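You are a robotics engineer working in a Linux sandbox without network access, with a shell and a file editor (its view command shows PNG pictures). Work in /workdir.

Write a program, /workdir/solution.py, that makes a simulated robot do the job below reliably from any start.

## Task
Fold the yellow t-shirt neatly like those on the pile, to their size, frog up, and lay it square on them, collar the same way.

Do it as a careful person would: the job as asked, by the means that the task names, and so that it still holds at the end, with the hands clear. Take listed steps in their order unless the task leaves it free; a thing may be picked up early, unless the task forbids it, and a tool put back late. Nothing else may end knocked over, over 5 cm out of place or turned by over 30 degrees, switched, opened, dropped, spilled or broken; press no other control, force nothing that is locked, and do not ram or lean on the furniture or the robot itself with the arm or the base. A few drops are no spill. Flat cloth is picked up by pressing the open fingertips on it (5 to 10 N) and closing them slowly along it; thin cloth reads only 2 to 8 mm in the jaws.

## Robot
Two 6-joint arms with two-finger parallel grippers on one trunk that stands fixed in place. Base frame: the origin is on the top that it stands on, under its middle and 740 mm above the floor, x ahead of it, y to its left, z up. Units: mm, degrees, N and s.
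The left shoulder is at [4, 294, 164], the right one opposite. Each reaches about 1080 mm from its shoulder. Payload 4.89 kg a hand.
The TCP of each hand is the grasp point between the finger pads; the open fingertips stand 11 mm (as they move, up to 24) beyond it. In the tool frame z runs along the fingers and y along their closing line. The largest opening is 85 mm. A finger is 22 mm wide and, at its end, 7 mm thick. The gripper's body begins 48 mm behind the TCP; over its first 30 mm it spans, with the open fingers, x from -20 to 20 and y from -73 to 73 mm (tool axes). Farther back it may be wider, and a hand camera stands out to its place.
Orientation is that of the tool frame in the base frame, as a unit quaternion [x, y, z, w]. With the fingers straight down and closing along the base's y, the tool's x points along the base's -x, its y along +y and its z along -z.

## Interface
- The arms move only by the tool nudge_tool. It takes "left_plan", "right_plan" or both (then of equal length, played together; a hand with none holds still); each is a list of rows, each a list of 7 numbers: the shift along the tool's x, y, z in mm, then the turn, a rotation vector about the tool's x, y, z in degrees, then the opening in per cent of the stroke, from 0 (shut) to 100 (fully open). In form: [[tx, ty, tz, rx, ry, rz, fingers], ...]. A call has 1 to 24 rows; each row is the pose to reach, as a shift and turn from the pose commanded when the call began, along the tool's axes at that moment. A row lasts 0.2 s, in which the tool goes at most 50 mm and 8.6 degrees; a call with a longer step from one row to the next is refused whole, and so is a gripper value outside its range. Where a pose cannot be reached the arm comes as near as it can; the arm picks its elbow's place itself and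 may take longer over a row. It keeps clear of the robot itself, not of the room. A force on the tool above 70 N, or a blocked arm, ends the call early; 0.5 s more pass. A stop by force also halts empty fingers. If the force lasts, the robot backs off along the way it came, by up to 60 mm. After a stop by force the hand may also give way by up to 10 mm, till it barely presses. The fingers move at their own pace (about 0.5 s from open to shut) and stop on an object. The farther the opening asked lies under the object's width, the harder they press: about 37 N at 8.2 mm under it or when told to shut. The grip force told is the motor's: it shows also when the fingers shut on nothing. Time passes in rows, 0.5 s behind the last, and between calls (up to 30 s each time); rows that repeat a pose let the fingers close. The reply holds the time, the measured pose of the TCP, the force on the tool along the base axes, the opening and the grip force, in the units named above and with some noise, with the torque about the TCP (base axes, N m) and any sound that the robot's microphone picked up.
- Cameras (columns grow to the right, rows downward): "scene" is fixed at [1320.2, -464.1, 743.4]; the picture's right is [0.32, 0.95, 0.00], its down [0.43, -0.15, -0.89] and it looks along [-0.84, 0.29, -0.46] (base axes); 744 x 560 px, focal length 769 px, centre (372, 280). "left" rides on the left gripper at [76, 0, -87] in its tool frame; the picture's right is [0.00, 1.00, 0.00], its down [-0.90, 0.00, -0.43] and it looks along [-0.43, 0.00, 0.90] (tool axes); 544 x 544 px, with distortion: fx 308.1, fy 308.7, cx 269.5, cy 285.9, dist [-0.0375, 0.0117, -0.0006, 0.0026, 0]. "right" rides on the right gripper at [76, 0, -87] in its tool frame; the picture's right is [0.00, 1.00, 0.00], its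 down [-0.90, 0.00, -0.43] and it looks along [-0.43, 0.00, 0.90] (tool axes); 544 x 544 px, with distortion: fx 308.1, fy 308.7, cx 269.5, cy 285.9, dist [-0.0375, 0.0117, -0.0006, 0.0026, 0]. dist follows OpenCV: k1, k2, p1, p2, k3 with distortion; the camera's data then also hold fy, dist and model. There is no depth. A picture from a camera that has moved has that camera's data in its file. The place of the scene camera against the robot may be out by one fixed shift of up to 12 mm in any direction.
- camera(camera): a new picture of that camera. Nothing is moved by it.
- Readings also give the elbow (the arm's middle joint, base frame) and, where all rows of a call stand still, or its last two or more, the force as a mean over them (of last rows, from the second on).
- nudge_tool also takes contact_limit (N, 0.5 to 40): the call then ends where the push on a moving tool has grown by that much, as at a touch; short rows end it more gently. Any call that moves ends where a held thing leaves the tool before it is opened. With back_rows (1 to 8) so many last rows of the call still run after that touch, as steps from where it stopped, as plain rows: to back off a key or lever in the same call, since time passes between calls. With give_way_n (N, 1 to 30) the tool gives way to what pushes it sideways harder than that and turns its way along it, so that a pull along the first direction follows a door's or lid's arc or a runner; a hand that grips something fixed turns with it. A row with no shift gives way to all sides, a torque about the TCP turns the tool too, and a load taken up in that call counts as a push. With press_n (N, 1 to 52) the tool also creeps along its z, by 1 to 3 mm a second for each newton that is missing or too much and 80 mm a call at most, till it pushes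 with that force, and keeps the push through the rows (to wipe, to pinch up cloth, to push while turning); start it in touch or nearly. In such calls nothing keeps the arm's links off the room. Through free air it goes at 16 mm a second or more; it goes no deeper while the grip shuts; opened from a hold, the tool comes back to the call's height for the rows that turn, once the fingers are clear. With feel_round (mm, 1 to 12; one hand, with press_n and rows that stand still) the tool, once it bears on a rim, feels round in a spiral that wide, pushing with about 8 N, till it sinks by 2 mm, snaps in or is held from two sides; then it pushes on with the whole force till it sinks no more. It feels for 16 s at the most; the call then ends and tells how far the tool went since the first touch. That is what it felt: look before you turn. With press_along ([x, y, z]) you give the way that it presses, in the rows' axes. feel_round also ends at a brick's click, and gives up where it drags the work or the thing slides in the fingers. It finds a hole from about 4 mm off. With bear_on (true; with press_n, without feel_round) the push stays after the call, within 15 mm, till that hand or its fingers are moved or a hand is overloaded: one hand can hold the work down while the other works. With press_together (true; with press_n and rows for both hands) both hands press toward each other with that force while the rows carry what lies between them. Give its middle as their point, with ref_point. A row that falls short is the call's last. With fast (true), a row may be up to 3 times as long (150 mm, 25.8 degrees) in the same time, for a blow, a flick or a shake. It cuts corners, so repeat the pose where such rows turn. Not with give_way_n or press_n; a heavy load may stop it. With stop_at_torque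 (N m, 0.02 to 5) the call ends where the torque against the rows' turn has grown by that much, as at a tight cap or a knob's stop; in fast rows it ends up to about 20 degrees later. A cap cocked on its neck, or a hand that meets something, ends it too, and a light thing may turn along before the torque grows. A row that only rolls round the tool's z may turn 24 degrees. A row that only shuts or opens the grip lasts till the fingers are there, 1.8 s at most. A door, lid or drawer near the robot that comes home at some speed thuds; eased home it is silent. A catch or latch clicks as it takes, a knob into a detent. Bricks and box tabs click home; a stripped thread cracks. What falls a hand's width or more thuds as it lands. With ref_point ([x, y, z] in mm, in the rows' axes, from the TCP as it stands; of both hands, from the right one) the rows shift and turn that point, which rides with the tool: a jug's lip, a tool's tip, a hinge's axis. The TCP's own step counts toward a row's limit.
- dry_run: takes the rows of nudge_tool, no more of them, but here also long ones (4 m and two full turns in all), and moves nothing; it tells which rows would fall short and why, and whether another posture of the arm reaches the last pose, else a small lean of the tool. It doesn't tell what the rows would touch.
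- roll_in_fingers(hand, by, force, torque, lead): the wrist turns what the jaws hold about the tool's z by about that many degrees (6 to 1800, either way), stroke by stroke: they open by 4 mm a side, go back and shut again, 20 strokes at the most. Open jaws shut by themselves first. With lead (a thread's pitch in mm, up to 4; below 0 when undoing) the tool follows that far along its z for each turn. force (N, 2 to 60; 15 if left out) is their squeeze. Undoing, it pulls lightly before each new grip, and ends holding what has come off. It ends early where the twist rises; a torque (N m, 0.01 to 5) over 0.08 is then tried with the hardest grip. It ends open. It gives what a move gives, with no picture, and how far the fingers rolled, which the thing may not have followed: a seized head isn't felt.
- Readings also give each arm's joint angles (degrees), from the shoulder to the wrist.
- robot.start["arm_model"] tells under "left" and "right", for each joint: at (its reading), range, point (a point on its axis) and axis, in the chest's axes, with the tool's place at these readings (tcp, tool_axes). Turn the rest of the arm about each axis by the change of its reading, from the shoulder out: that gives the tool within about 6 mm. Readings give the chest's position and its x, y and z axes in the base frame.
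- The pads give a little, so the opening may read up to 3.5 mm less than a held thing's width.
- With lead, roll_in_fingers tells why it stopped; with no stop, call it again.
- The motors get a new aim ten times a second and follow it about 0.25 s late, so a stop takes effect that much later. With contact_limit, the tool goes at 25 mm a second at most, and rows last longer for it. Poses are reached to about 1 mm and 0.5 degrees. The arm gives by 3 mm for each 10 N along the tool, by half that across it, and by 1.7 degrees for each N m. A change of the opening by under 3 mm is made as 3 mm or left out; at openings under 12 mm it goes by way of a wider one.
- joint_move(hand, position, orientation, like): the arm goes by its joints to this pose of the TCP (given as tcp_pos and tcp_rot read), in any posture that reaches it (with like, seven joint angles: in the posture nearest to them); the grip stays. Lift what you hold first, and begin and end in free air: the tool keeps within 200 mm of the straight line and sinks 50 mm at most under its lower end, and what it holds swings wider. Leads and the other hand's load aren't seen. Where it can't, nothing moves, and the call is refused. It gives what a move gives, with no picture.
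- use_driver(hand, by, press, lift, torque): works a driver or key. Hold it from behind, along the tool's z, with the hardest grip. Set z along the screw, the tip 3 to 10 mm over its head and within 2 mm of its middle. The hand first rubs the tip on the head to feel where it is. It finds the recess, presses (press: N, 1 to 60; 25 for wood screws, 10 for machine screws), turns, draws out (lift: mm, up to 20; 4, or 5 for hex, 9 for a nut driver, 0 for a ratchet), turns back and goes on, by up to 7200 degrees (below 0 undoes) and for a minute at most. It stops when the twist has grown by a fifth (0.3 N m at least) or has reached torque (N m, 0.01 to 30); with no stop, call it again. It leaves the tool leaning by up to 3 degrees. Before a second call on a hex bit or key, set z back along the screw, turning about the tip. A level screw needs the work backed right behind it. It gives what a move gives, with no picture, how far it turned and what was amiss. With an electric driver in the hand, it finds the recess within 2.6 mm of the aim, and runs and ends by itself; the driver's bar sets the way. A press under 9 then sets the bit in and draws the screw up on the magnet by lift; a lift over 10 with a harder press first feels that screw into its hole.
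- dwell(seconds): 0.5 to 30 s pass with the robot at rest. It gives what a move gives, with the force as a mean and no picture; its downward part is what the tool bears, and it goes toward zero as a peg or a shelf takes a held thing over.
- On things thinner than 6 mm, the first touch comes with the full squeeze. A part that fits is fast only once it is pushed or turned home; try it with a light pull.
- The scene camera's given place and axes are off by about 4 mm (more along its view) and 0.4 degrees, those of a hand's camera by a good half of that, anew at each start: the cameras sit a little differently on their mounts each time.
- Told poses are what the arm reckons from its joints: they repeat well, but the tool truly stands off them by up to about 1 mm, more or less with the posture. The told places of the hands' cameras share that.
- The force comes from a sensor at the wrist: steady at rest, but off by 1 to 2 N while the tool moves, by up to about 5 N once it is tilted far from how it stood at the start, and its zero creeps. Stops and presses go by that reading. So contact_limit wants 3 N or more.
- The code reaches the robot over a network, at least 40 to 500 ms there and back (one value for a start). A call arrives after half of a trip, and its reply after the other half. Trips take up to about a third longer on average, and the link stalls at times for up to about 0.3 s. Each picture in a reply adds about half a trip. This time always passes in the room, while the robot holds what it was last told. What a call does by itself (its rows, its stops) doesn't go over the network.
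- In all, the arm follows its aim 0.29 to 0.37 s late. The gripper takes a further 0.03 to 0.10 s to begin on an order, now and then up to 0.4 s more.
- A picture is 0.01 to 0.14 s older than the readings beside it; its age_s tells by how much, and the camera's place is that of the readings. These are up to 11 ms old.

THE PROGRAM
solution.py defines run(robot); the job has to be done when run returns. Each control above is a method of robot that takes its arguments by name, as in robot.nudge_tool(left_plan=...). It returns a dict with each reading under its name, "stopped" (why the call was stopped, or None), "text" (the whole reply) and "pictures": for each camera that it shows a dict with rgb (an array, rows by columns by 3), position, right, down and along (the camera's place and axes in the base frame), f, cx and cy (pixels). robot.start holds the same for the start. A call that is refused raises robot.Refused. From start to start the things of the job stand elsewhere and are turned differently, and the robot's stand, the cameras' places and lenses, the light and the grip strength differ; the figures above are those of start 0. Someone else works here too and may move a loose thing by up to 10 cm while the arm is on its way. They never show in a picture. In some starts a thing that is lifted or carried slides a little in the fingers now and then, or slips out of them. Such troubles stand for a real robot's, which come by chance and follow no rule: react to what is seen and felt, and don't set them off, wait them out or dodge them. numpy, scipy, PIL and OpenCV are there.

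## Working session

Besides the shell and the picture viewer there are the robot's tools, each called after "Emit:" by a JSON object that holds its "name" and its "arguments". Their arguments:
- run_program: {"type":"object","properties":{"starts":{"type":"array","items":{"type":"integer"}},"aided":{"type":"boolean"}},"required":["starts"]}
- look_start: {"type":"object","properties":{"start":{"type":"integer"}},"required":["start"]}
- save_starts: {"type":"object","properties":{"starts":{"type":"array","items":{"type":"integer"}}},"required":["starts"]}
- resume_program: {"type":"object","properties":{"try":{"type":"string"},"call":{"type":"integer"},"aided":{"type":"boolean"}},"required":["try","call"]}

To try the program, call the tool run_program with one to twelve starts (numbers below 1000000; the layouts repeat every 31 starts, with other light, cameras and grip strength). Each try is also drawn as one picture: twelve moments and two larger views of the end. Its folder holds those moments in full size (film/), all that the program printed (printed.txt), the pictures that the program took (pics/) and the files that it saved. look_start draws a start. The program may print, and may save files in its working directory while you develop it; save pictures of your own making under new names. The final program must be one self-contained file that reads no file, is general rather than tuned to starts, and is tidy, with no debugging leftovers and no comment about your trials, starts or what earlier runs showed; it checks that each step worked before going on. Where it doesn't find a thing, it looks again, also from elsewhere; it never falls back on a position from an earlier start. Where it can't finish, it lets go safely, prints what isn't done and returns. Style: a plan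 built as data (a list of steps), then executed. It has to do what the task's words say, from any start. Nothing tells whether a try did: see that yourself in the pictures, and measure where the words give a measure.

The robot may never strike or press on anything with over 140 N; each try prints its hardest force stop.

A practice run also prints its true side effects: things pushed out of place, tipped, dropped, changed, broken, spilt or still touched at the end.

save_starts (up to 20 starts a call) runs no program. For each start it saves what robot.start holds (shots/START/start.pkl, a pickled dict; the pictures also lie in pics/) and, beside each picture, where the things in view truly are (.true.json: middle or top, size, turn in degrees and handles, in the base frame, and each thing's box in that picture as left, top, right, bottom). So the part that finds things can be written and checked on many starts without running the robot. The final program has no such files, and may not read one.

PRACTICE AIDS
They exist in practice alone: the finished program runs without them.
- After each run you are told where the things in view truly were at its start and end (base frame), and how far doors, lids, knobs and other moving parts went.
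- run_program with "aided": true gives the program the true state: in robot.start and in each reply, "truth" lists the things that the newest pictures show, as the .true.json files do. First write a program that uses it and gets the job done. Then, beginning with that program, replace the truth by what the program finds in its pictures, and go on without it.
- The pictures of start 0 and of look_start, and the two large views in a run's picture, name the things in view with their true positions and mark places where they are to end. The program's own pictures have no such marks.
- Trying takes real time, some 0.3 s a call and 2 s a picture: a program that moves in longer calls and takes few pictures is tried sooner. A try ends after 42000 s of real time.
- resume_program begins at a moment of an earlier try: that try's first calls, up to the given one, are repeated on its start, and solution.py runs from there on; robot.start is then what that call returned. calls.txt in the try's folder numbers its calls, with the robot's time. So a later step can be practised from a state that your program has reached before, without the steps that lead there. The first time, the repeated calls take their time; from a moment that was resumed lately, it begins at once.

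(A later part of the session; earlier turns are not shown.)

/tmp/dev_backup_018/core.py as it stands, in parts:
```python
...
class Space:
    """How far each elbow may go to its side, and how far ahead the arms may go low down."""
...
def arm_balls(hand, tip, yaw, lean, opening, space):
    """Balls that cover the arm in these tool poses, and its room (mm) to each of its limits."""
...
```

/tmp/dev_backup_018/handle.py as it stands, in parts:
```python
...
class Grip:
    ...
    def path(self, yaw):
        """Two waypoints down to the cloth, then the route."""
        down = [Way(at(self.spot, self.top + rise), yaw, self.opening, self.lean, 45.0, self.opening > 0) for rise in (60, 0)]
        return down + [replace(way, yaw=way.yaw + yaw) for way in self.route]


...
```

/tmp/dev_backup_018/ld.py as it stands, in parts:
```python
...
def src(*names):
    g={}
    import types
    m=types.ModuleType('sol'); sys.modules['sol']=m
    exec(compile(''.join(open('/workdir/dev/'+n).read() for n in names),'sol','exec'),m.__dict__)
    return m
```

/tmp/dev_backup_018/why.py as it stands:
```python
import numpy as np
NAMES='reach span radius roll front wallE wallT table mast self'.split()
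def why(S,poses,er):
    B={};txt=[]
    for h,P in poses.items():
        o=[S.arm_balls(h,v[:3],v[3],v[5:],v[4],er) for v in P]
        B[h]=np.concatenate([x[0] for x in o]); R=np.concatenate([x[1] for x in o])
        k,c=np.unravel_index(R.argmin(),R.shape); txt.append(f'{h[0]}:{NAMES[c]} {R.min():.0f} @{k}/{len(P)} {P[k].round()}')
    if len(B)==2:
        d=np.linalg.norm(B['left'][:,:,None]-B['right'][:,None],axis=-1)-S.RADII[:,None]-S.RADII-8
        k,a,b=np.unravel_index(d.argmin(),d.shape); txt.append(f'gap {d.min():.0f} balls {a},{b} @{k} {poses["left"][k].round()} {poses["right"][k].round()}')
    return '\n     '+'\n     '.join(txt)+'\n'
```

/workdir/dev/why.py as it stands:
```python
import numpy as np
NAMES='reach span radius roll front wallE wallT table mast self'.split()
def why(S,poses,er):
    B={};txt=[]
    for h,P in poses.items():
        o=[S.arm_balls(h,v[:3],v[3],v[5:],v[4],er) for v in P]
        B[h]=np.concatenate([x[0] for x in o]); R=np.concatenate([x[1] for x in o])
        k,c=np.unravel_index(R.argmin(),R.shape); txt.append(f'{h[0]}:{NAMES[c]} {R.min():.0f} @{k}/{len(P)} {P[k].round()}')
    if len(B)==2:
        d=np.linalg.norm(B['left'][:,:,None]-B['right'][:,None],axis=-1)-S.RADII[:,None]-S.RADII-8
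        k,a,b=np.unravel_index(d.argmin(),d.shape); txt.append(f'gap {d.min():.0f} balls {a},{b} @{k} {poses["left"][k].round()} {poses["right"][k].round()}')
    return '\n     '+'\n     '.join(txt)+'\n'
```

View /workdir/view/a.png

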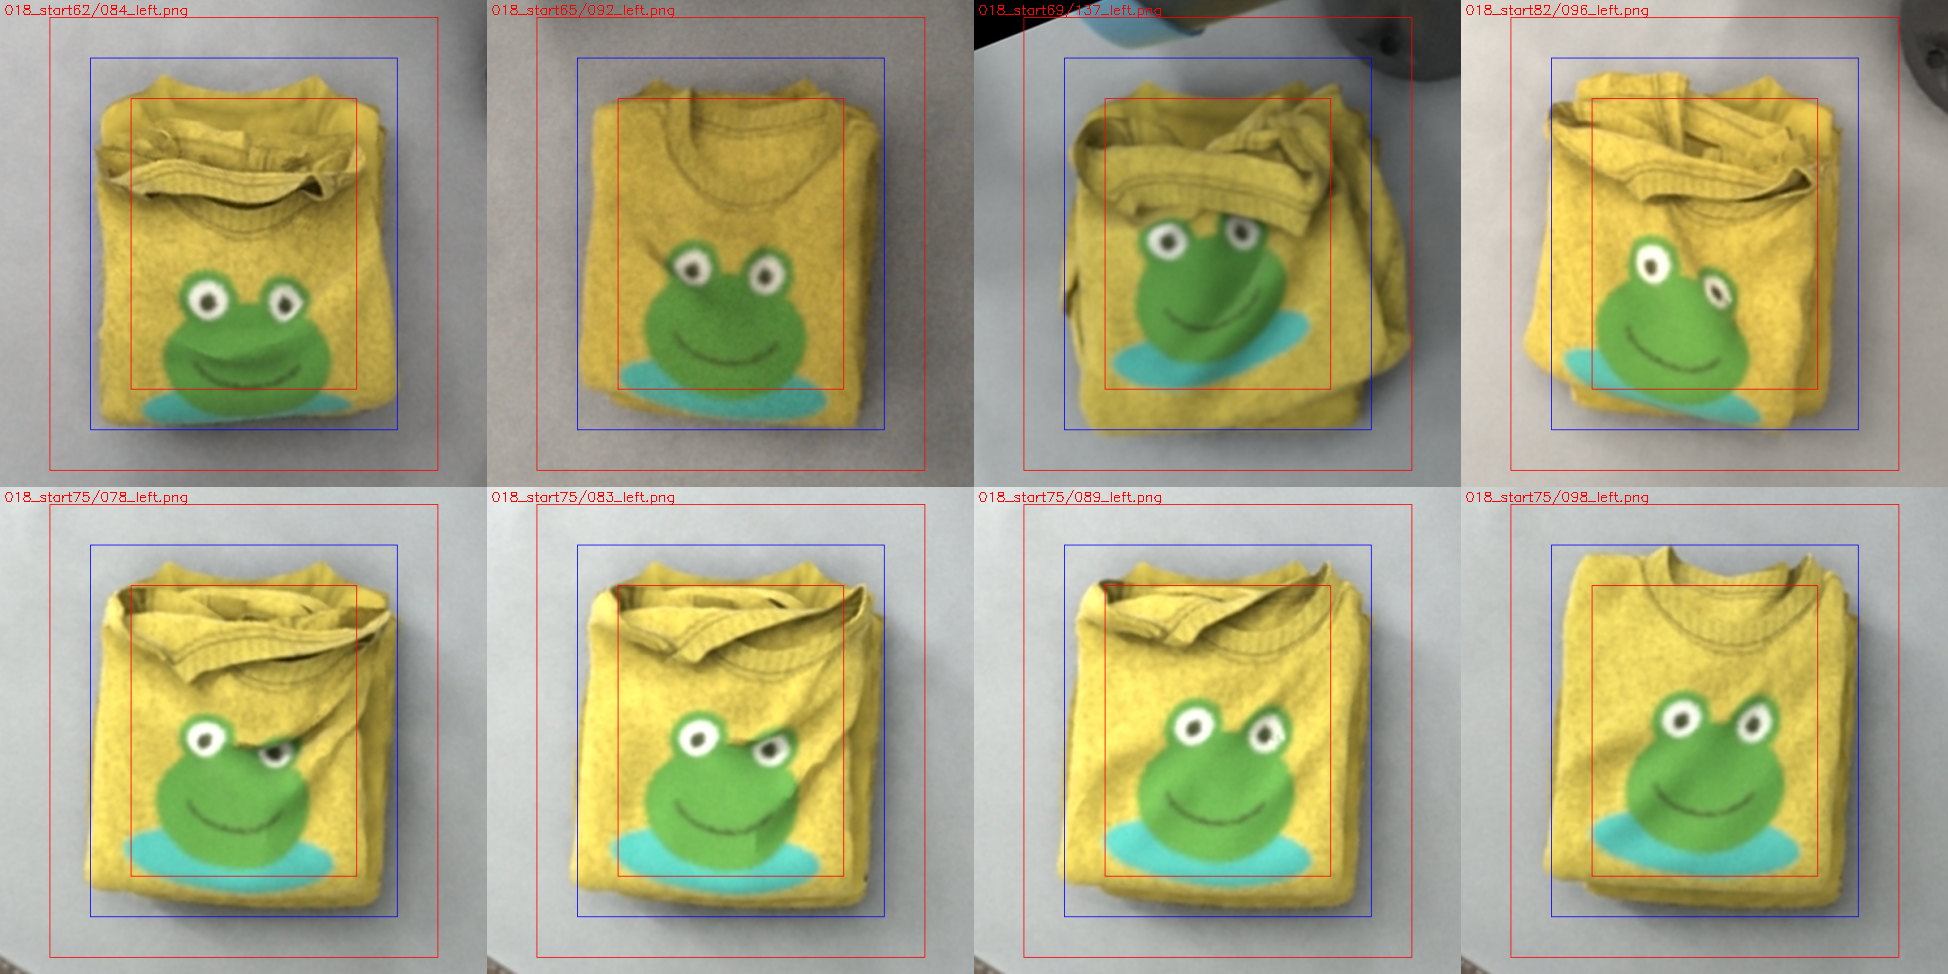

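```bash
cd /workdir; python3 dev/seq.py 5 runs/018_start69:3:13 runs/018_start75:2:7 runs/018_start82:3:8 runs/018_start84:3:8; cat > /tmp/q4.py <<'E'
import sys; sys.path.insert(0,'/workdir/dev')
from fake import *
from why import NAMES
np.set_printoptions(precision=0,suppress=True,linewidth=250)
S=src("core.py")
sp=S.Space(dict(left=550,right=620))
for tip,yaw,lean in (([199.4,286,121.7],-75,(-34.1,-50.7)),([199.2,275.2,159.6],-75,(-3.7,-47.9)),([248.3,309.7,87.4],-75,(-34,-49.6)),([210,304,142.2],-55,(-17.9,-53.8))):
    b,r=S.arm_balls('left',np.array(tip,float),yaw,lean,30,sp); print(r,b[0,6],b[0,9],b[0,10])
E
python3 /tmp/q4.py; grep -E "top_z" runs/018_start75/log.txt | tail -12 | cut -c1-330; grep -E "top_z" runs/018_start65/log.txt | tail -6 | cut -c1-330
```

```text
[[ 533.  104.  149.  476. 1780.    5.  264.  116.   57.   79.]] [ 27. 473. 584.] [152. 215. 318.] [ 37. 159. 318.]
[[ 455.  182.  186.  458. 1713.   -4.  273.  185.  168.  111.]] [ -4. 482. 580.] [227. 221. 399.] [132. 137. 399.]
[[ 590.   47.  128.  485. 1731.   30.  240.   83.  106.   63.]] [ 30. 448. 587.] [167. 265. 269.] [ 66. 189. 269.]
[[ 505.  132.  159.  460. 1745.   -7.  244.  141.  129.   89.]] [  2. 485. 580.] [195. 230. 353.] [ 94. 153. 353.]
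#48 pic left {"centre": [485.0, -102.0, 14.0], "corners": [[385.0, -179.0, 12.0], [587.0, -189.0, 5.0], [615.0, -29.0, 5.0], [393.0, -9.0, 10.0]], "top_z": 46.0, "own_corners": [[561.0, -130.0, 22.0], [558.0, -105.0, 20.0], [489.0, -140.0, 11.0], [518.0, -74.0, 24.0]], "lies_open": 0.27, "neck": [604.0, -98.0, 2.0]}
#49 pic right {"centre": [485.0, -102.0, 14.0], "corners": [[385.0, -179.0, 12.0], [587.0, -189.0, 5.0], [615.0, -29.0, 5.0], [393.0, -9.0, 10.0]], "top_z": 46.0, "own_corners": [[561.0, -130.0, 22.0], [558.0, -105.0, 20.0], [489.0, -140.0, 11.0], [518.0, -74.0, 24.0]], "lies_open": 0.27, "neck": [604.0, -98.0, 2.0]}
#56 pic left {"centre": [441.0, 214.0, 59.0], "corners": [[325.0, 252.0, 76.0], [407.0, 109.0, 72.0], [560.0, 189.0, 60.0], [473.0, 329.0, 59.0]], "top_z": 102.0, "own_corners": [[372.0, 156.0, 65.0], [381.0, 186.0, 67.0], [462.0, 179.0, 58.0], [399.0, 221.0, 50.0]], "lies_open": 0.22, "neck": [385.0, 213.0, 87.0]}
#57 pic right {"centre": [441.0, 214.0, 59.0], "corners": [[325.0, 252.0, 76.0], [407.0, 109.0, 72.0], [560.0, 189.0, 60.0], [473.0, 329.0, 59.0]], "top_z": 102.0, "own_corners": [[372.0, 156.0, 65.0], [381.0, 186.0, 67.0], [462.0, 179.0, 58.0], [399.0, 221.0, 50.0]], "lies_open": 0.22, "neck": [385.0, 213.0, 87.0]}
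#61 pic left {"centre": [440.0, 214.0, 58.0], "corners": [[313.0, 239.0, 65.0], [400.0, 112.0, 47.0], [560.0, 189.0, 60.0], [474.0, 330.0, 58.0]], "top_z": 94.0, "own_corners": [[372.0, 156.0, 64.0], [381.0, 187.0, 64.0], [461.0, 179.0, 58.0], [399.0, 221.0, 50.0]], "lies_open": 0.22, "neck": [361.0, 211.0, 80.0]}
#62 pic right {"centre": [440.0, 214.0, 58.0], "corners": [[313.0, 239.0, 65.0], [400.0, 112.0, 47.0], [560.0, 189.0, 60.0], [474.0, 330.0, 58.0]], "top_z": 94.0, "own_corners": [[372.0, 156.0, 64.0], [381.0, 187.0, 64.0], [461.0, 179.0, 58.0], [399.0, 221.0, 50.0]], "lies_open": 0.22, "neck": [361.0, 211.0, 80.0]}
#66 pic left {"centre": [437.0, 214.0, 58.0], "corners": [[308.0, 238.0, 49.0], [402.0, 109.0, 74.0], [554.0, 179.0, 62.0], [473.0, 330.0, 58.0]], "top_z": 93.0, "own_corners": [[370.0, 155.0, 62.0], [378.0, 186.0, 63.0], [459.0, 178.0, 58.0], [399.0, 221.0, 50.0]], "lies_open": 0.23, "neck": [347.0, 199.0, 74.0]}
#67 pic right {"centre": [437.0, 214.0, 58.0], "corners": [[308.0, 238.0, 49.0], [402.0, 109.0, 74.0], [554.0, 179.0, 62.0], [473.0, 330.0, 58.0]], "top_z": 93.0, "own_corners": [[370.0, 155.0, 62.0], [378.0, 186.0, 63.0], [459.0, 178.0, 58.0], [399.0, 221.0, 50.0]], "lies_open": 0.23, "neck": [347.0, 199.0, 74.0]}
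#71 pic left {"centre": [435.0, 213.0, 57.0], "corners": [[304.0, 232.0, 49.0], [380.0, 102.0, 72.0], [551.0, 178.0, 66.0], [471.0, 329.0, 59.0]], "top_z": 78.0, "own_corners": [[369.0, 155.0, 60.0], [377.0, 185.0, 62.0], [457.0, 177.0, 58.0], [399.0, 221.0, 50.0]], "lies_open": 0.24, "neck": [335.0, 185.0, 53.0]}
#72 pic right {"centre": [435.0, 213.0, 57.0], "corners": [[304.0, 232.0, 49.0], [380.0, 102.0, 72.0], [551.0, 178.0, 66.0], [471.0, 329.0, 59.0]], "top_z": 78.0, "own_corners": [[369.0, 155.0, 60.0], [377.0, 185.0, 62.0], [457.0, 177.0, 58.0], [399.0, 221.0, 50.0]], "lies_open": 0.24, "neck": [335.0, 185.0, 53.0]}
#74 pic left {"centre": [435.0, 213.0, 57.0], "corners": [[304.0, 232.0, 49.0], [380.0, 102.0, 72.0], [551.0, 178.0, 66.0], [471.0, 329.0, 59.0]], "top_z": 78.0, "own_corners": [[369.0, 155.0, 60.0], [377.0, 185.0, 62.0], [457.0, 177.0, 58.0], [399.0, 221.0, 50.0]], "lies_open": 0.24, "neck": [335.0, 185.0, 53.0]}
#75 pic right {"centre": [435.0, 213.0, 57.0], "corners": [[304.0, 232.0, 49.0], [380.0, 102.0, 72.0], [551.0, 178.0, 66.0], [471.0, 329.0, 59.0]], "top_z": 78.0, "own_corners": [[369.0, 155.0, 60.0], [377.0, 185.0, 62.0], [457.0, 177.0, 58.0], [399.0, 221.0, 50.0]], "lies_open": 0.24, "neck": [335.0, 185.0, 53.0]}
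#56 pic left {"centre": [482.0, -32.0, 13.0], "corners": [[383.0, 59.0, 10.0], [383.0, -114.0, 8.0], [588.0, -121.0, 8.0], [598.0, 54.0, 9.0]], "top_z": 40.0, "own_corners": [[571.0, -69.0, 7.0], [576.0, 2.0, 13.0], [488.0, -64.0, 10.0], [509.0, 16.0, 14.0]], "lies_open": 0.27, "neck": [603.0, -24.0, 2.0]}
#57 pic right {"centre": [482.0, -32.0, 13.0], "corners": [[383.0, 59.0, 10.0], [383.0, -114.0, 8.0], [588.0, -121.0, 8.0], [598.0, 54.0, 9.0]], "top_z": 40.0, "own_corners": [[571.0, -69.0, 7.0], [576.0, 2.0, 13.0], [488.0, -64.0, 10.0], [509.0, 16.0, 14.0]], "lies_open": 0.27, "neck": [603.0, -24.0, 2.0]}
#64 pic left {"centre": [324.0, 303.0, 58.0], "corners": [[201.0, 269.0, 45.0], [368.0, 195.0, 50.0], [443.0, 348.0, 61.0], [272.0, 414.0, 78.0]], "top_z": 90.0, "own_corners": [[222.0, 305.0, 57.0], [254.0, 368.0, 62.0], [323.0, 268.0, 67.0], [317.0, 357.0, 55.0]], "lies_open": 0.24, "neck": [238.0, 353.0, 55.0]}
#65 pic right {"centre": [324.0, 303.0, 58.0], "corners": [[201.0, 269.0, 45.0], [368.0, 195.0, 50.0], [443.0, 348.0, 61.0], [272.0, 414.0, 78.0]], "top_z": 90.0, "own_corners": [[222.0, 305.0, 57.0], [254.0, 368.0, 62.0], [323.0, 268.0, 67.0], [317.0, 357.0, 55.0]], "lies_open": 0.24, "neck": [238.0, 353.0, 55.0]}
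#67 pic left {"centre": [324.0, 303.0, 58.0], "corners": [[201.0, 269.0, 45.0], [368.0, 195.0, 50.0], [443.0, 348.0, 61.0], [272.0, 414.0, 78.0]], "top_z": 90.0, "own_corners": [[222.0, 305.0, 57.0], [254.0, 368.0, 62.0], [323.0, 268.0, 67.0], [317.0, 357.0, 55.0]], "lies_open": 0.24, "neck": [238.0, 353.0, 55.0]}
#68 pic right {"centre": [324.0, 303.0, 58.0], "corners": [[201.0, 269.0, 45.0], [368.0, 195.0, 50.0], [443.0, 348.0, 61.0], [272.0, 414.0, 78.0]], "top_z": 90.0, "own_corners": [[222.0, 305.0, 57.0], [254.0, 368.0, 62.0], [323.0, 268.0, 67.0], [317.0, 357.0, 55.0]], "lies_open": 0.24, "neck": [238.0, 353.0, 55.0]}
```

View /workdir/view/a.png

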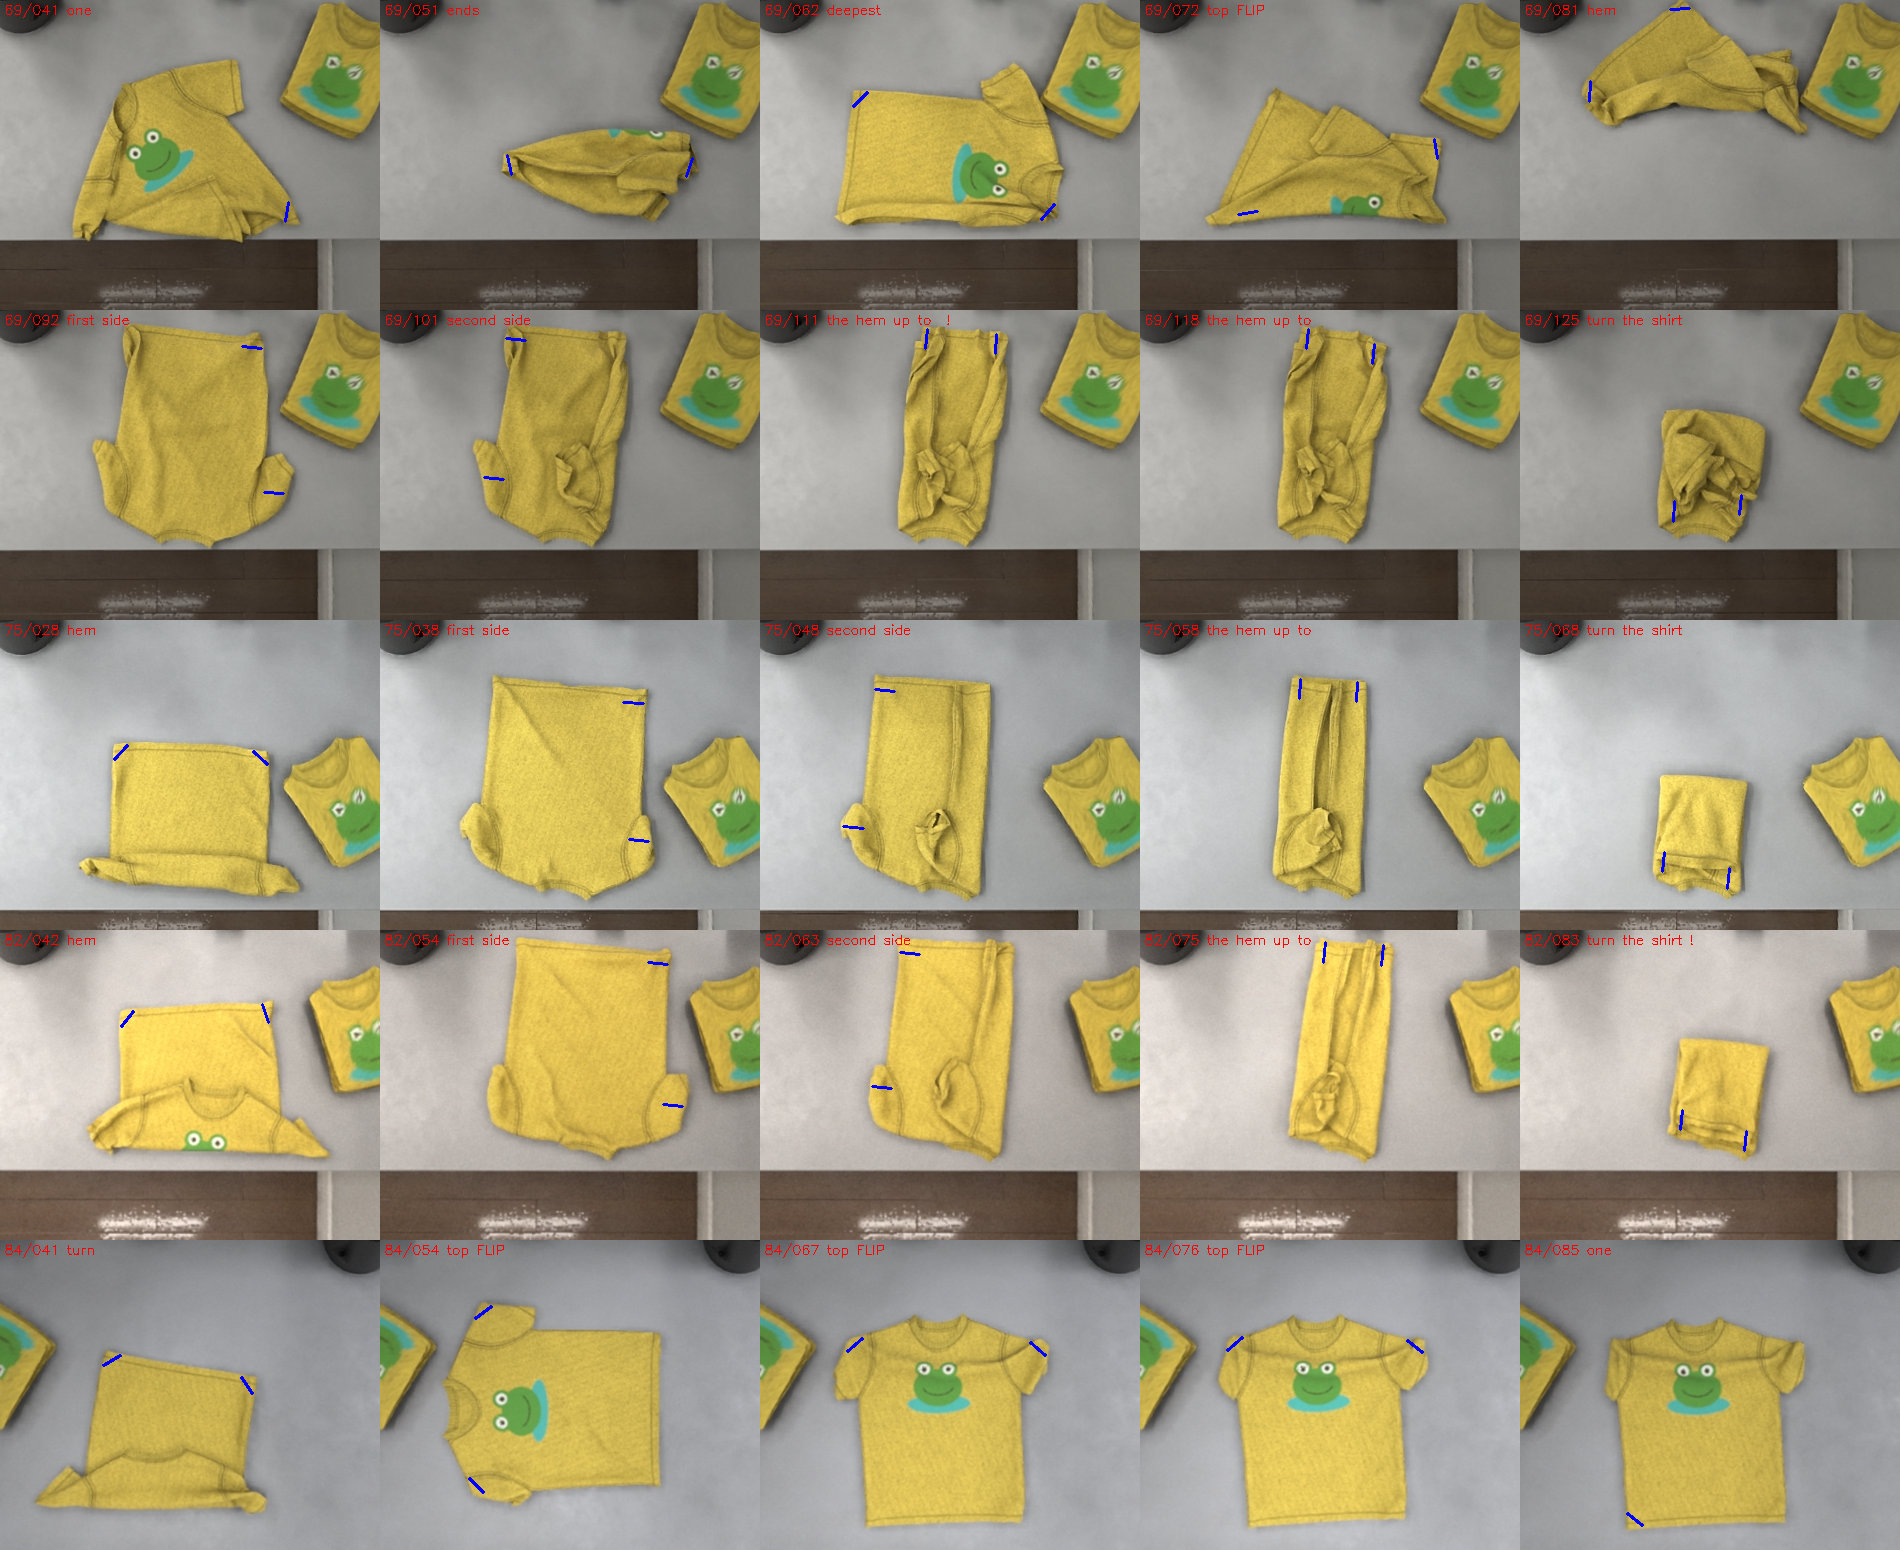

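View /workdir/runs/018_start82/film.png

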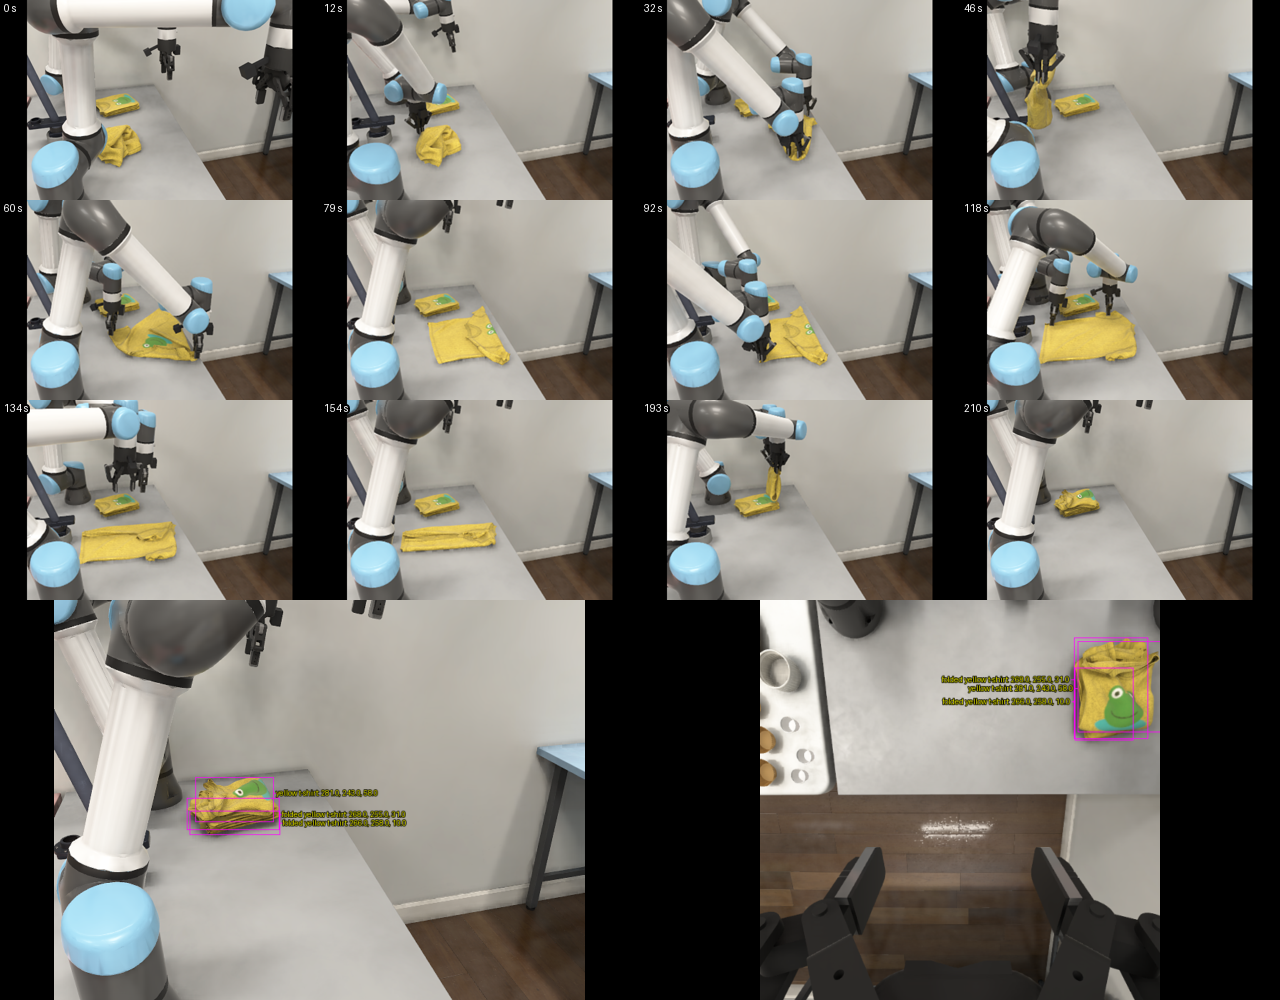

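```bash
cd /workdir; tail -12 runs/018_start82/calls.txt | cut -c1-400; ls runs/018_start82; grep -n "flip\|face_up\|turn_over" /tmp/dev_backup_013/job.py
```

```text
61 176.2 s camera
62 181.9 s nudge_tool
63 185.1 s nudge_tool
64 189.6 s nudge_tool
65 193.1 s nudge_tool
66 196.8 s nudge_tool
67 200.9 s nudge_tool
68 204.3 s nudge_tool
69 207.1 s nudge_tool
70 209.9 s nudge_tool
71 210.0 s camera
72 210.1 s camera
calls.txt
film
film.png
log.txt
pics
printed.txt
solution.py
198:        face_up = self.shows(self.view.water) or short != self.shows(self.view.frog)
199:        note("face up", face_up)
200:        holds = [([Grip(*tip_grip(self.shirt, corner)) for corner in corners], 40.0 * face_up)]
201:        if face_up:
207:            turn = wrap(heading(toward) - heading(axis) + 180 * face_up)
```

```bash
cd /workdir; awk '/face up True length 379/{f=1} f{print; n++} n>22{exit}' runs/018_start63/log.txt | sed -e 's/np.float64//g' | cut -c1-200; echo; for s in 62 63 64 65 69 71 75 78 82 84 88 91; do echo -n "$s: "; grep -A2 "press_n" runs/018_start$s/log.txt | grep -v "^--" | awk '/press_n/{match($0,/real=[0-9]+/); printf " [%s", substr($0,RSTART+5,RLENGTH-5)} / w /{for(i=1;i<=NF;i++) if($i=="w") printf " %s",$(i+1)}'; echo; done
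```

```text
face up True length 379.79136049386835
place [410.  60.] 175.0
take 1 room 9 {'left': (array([ 305.2, -128.6]), 46), 'right': (array([ 531.4, -116.5]), 122)}
#56 t=160.6 (+5.8) real=16 rows=10  
      left tip [378.9 -17.6 256.1] yaw 27 lean [ 4.6 -0.3] F [0.3, -0.2, 0.8] w 52.8 gf 0.0
      right tip [ 456.3 -177.5  200.6] yaw 74 lean [4.7 0.1] F [-0.2, -0.8, -0.1] w 53.2 gf 0.1
#57 t=163.1 (+2.5) real=31 rows=9  
      left tip [ 306.6 -127.9    6.8] yaw 45 lean [-0.3 -0.1] F [0.2, 0.1, 0.7] w 31.6 gf 0.2
      right tip [ 531.6 -116.3    7.7] yaw 122 lean [ 2.7 -4.3] F [0.3, -0.4, 0.3] w 32.5 gf 0.0
#58 t=169.5 (+6.4) real=369 rows=4 {'press_n': 7.0} 
      left tip [ 306.6 -128.3    3.9] yaw 45 lean [-0.1 -0.3] F [-0.6, 1.2, 8.0] w 1.2 gf 1.2
      right tip [ 531.4 -116.     2.5] yaw 122 lean [ 2.4 -4.2] F [-1.3, -0.6, 7.5] w 2.8 gf 34.7
#59 t=173.2 (+3.7) real=148 rows=13  
      left tip [534.2  73.6 436.1] yaw -18 lean [-0.4 -0.2] F [0.1, -0.3, 0.4] w 0.0 gf 28.3
      right tip [ 639.4 -113.1  434.1] yaw 59 lean [ 0.1 -0.1] F [-0.4, -0.2, -1.2] w 2.8 gf 34.5
#60 t=176.4 (+3.2) real=107 rows=12  
      left tip [485.4 161.8 230.1] yaw -52 lean [-0.1  0.1] F [0.5, -0.1, 0.2] w 0.0 gf 28.4
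      right tip [466.7 -52.3 231.4] yaw 24 lean [-0.  -0.4] F [0.0, 0.1, 0.1] w 2.8 gf 34.2
#61 t=179.7 (+3.3) real=111 rows=12  
      left tip [231.  183.5  80.1] yaw -52 lean [-0.2 -0.2] F [0.4, -0.2, 0.0] w 26.0 gf 0.0
      right tip [211.8 -28.8  79.8] yaw 24 lean [-0.2  0.1] F [-0.2, -0.3, -0.2] w 26.0 gf 0.1
#62 t=182.9 (+3.2) real=9 rows=12  
      left tip [490.1 149.2 543.9] yaw -0 lean [11.7 -0.2] F [-0.9, -0.4, 0.7] w 85.2 gf 0.0

62:  [211 4.8 [205 2.3 8.1 [155 3.2 3.9 [71 3.9 3.2 [103 4.4 3.2 [263 2.1 3.7 [127 2.1 3.7 [189 7.1 9.7
63:  [205 4.4 [523 6.8 5.2 [469 4.8 4.0 [321 4.0 4.8 [313 4.4 5.2 [260 4.0 2.0 [369 1.2 2.8 [335 4.4 4.8 [141 3.2 4.0
64:  [175 4.8 [142 6.1 3.1 [328 4.1 4.8 [287 4.1 [304 4.4 4.1 [285 4.4 2.7 [107 4.4 [433 6.5 5.1 [352 3.7 4.8
65:  [236 4.1 [512 1.9 5.9 [502 3.7 4.4 [264 3.3 3.7 [394 4.1 4.1 [301 4.1 4.1 [453 3.7 2.2 [241 8.9 8.5
69:  [198 4.3 [218 2.0 4.3 [414 2.7 5.5 [216 4.3 [115 2.7 4.7 [259 4.7 3.5 [411 3.9 2.0 [326 3.5 2.0 [378 4.3 4.3 [81 3.9 3.1 [194 3.5 0.0 [65 3.1 1.6 [97 11.7 20.7
71:  [243 4.4 [206 3.2 4.8 [523 3.2 4.8 [234 4.4 [472 3.2 6.4 [377 3.2 3.6 [288 2.4 2.0 [117 3.6 3.2 [301 4.4 4.0
75:  [190 4.0 [519 6.5 4.0 [340 3.1 3.6 [126 3.1 4.8 [309 6.0 4.0 [316 4.0 2.9 [230 8.4 8.4
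78:  [535 7.3 [120 7.3 4.4 [331 4.4 3.9 [254 4.7 5.2 [277 6.0 4.4 [280 3.9 4.7 [376 3.6 [93 5.2 3.6 [343 6.8 2.9
82:  [192 4.1 [524 2.3 4.9 [451 3.5 6.7 [264 4.1 4.1 [295 4.3 4.9 [131 5.2 2.3 [333 3.2 3.2 [295 8.1 8.4
84:  [230 4.4 [444 4.8 4.0 [306 3.6 4.8 [309 5.2 5.2 [404 4.0 4.4 [320 4.4 5.2 [267 4.0 [306 4.4 5.2
88:  [503 4.7 [162 2.1 4.4 [413 3.6 3.9 [531 3.6 [81 3.1 3.1 [117 4.7 4.4 [337 5.2 [84 0.8 3.1 [233 3.6
91:  [520 6.5 [463 4.1 3.2 [140 4.4 3.2 [283 4.1 3.6 [299 4.8 4.8 [288 5.3 [381 4.4 2.4 [382 4.8 4.4 [98 2.7 2.0
```

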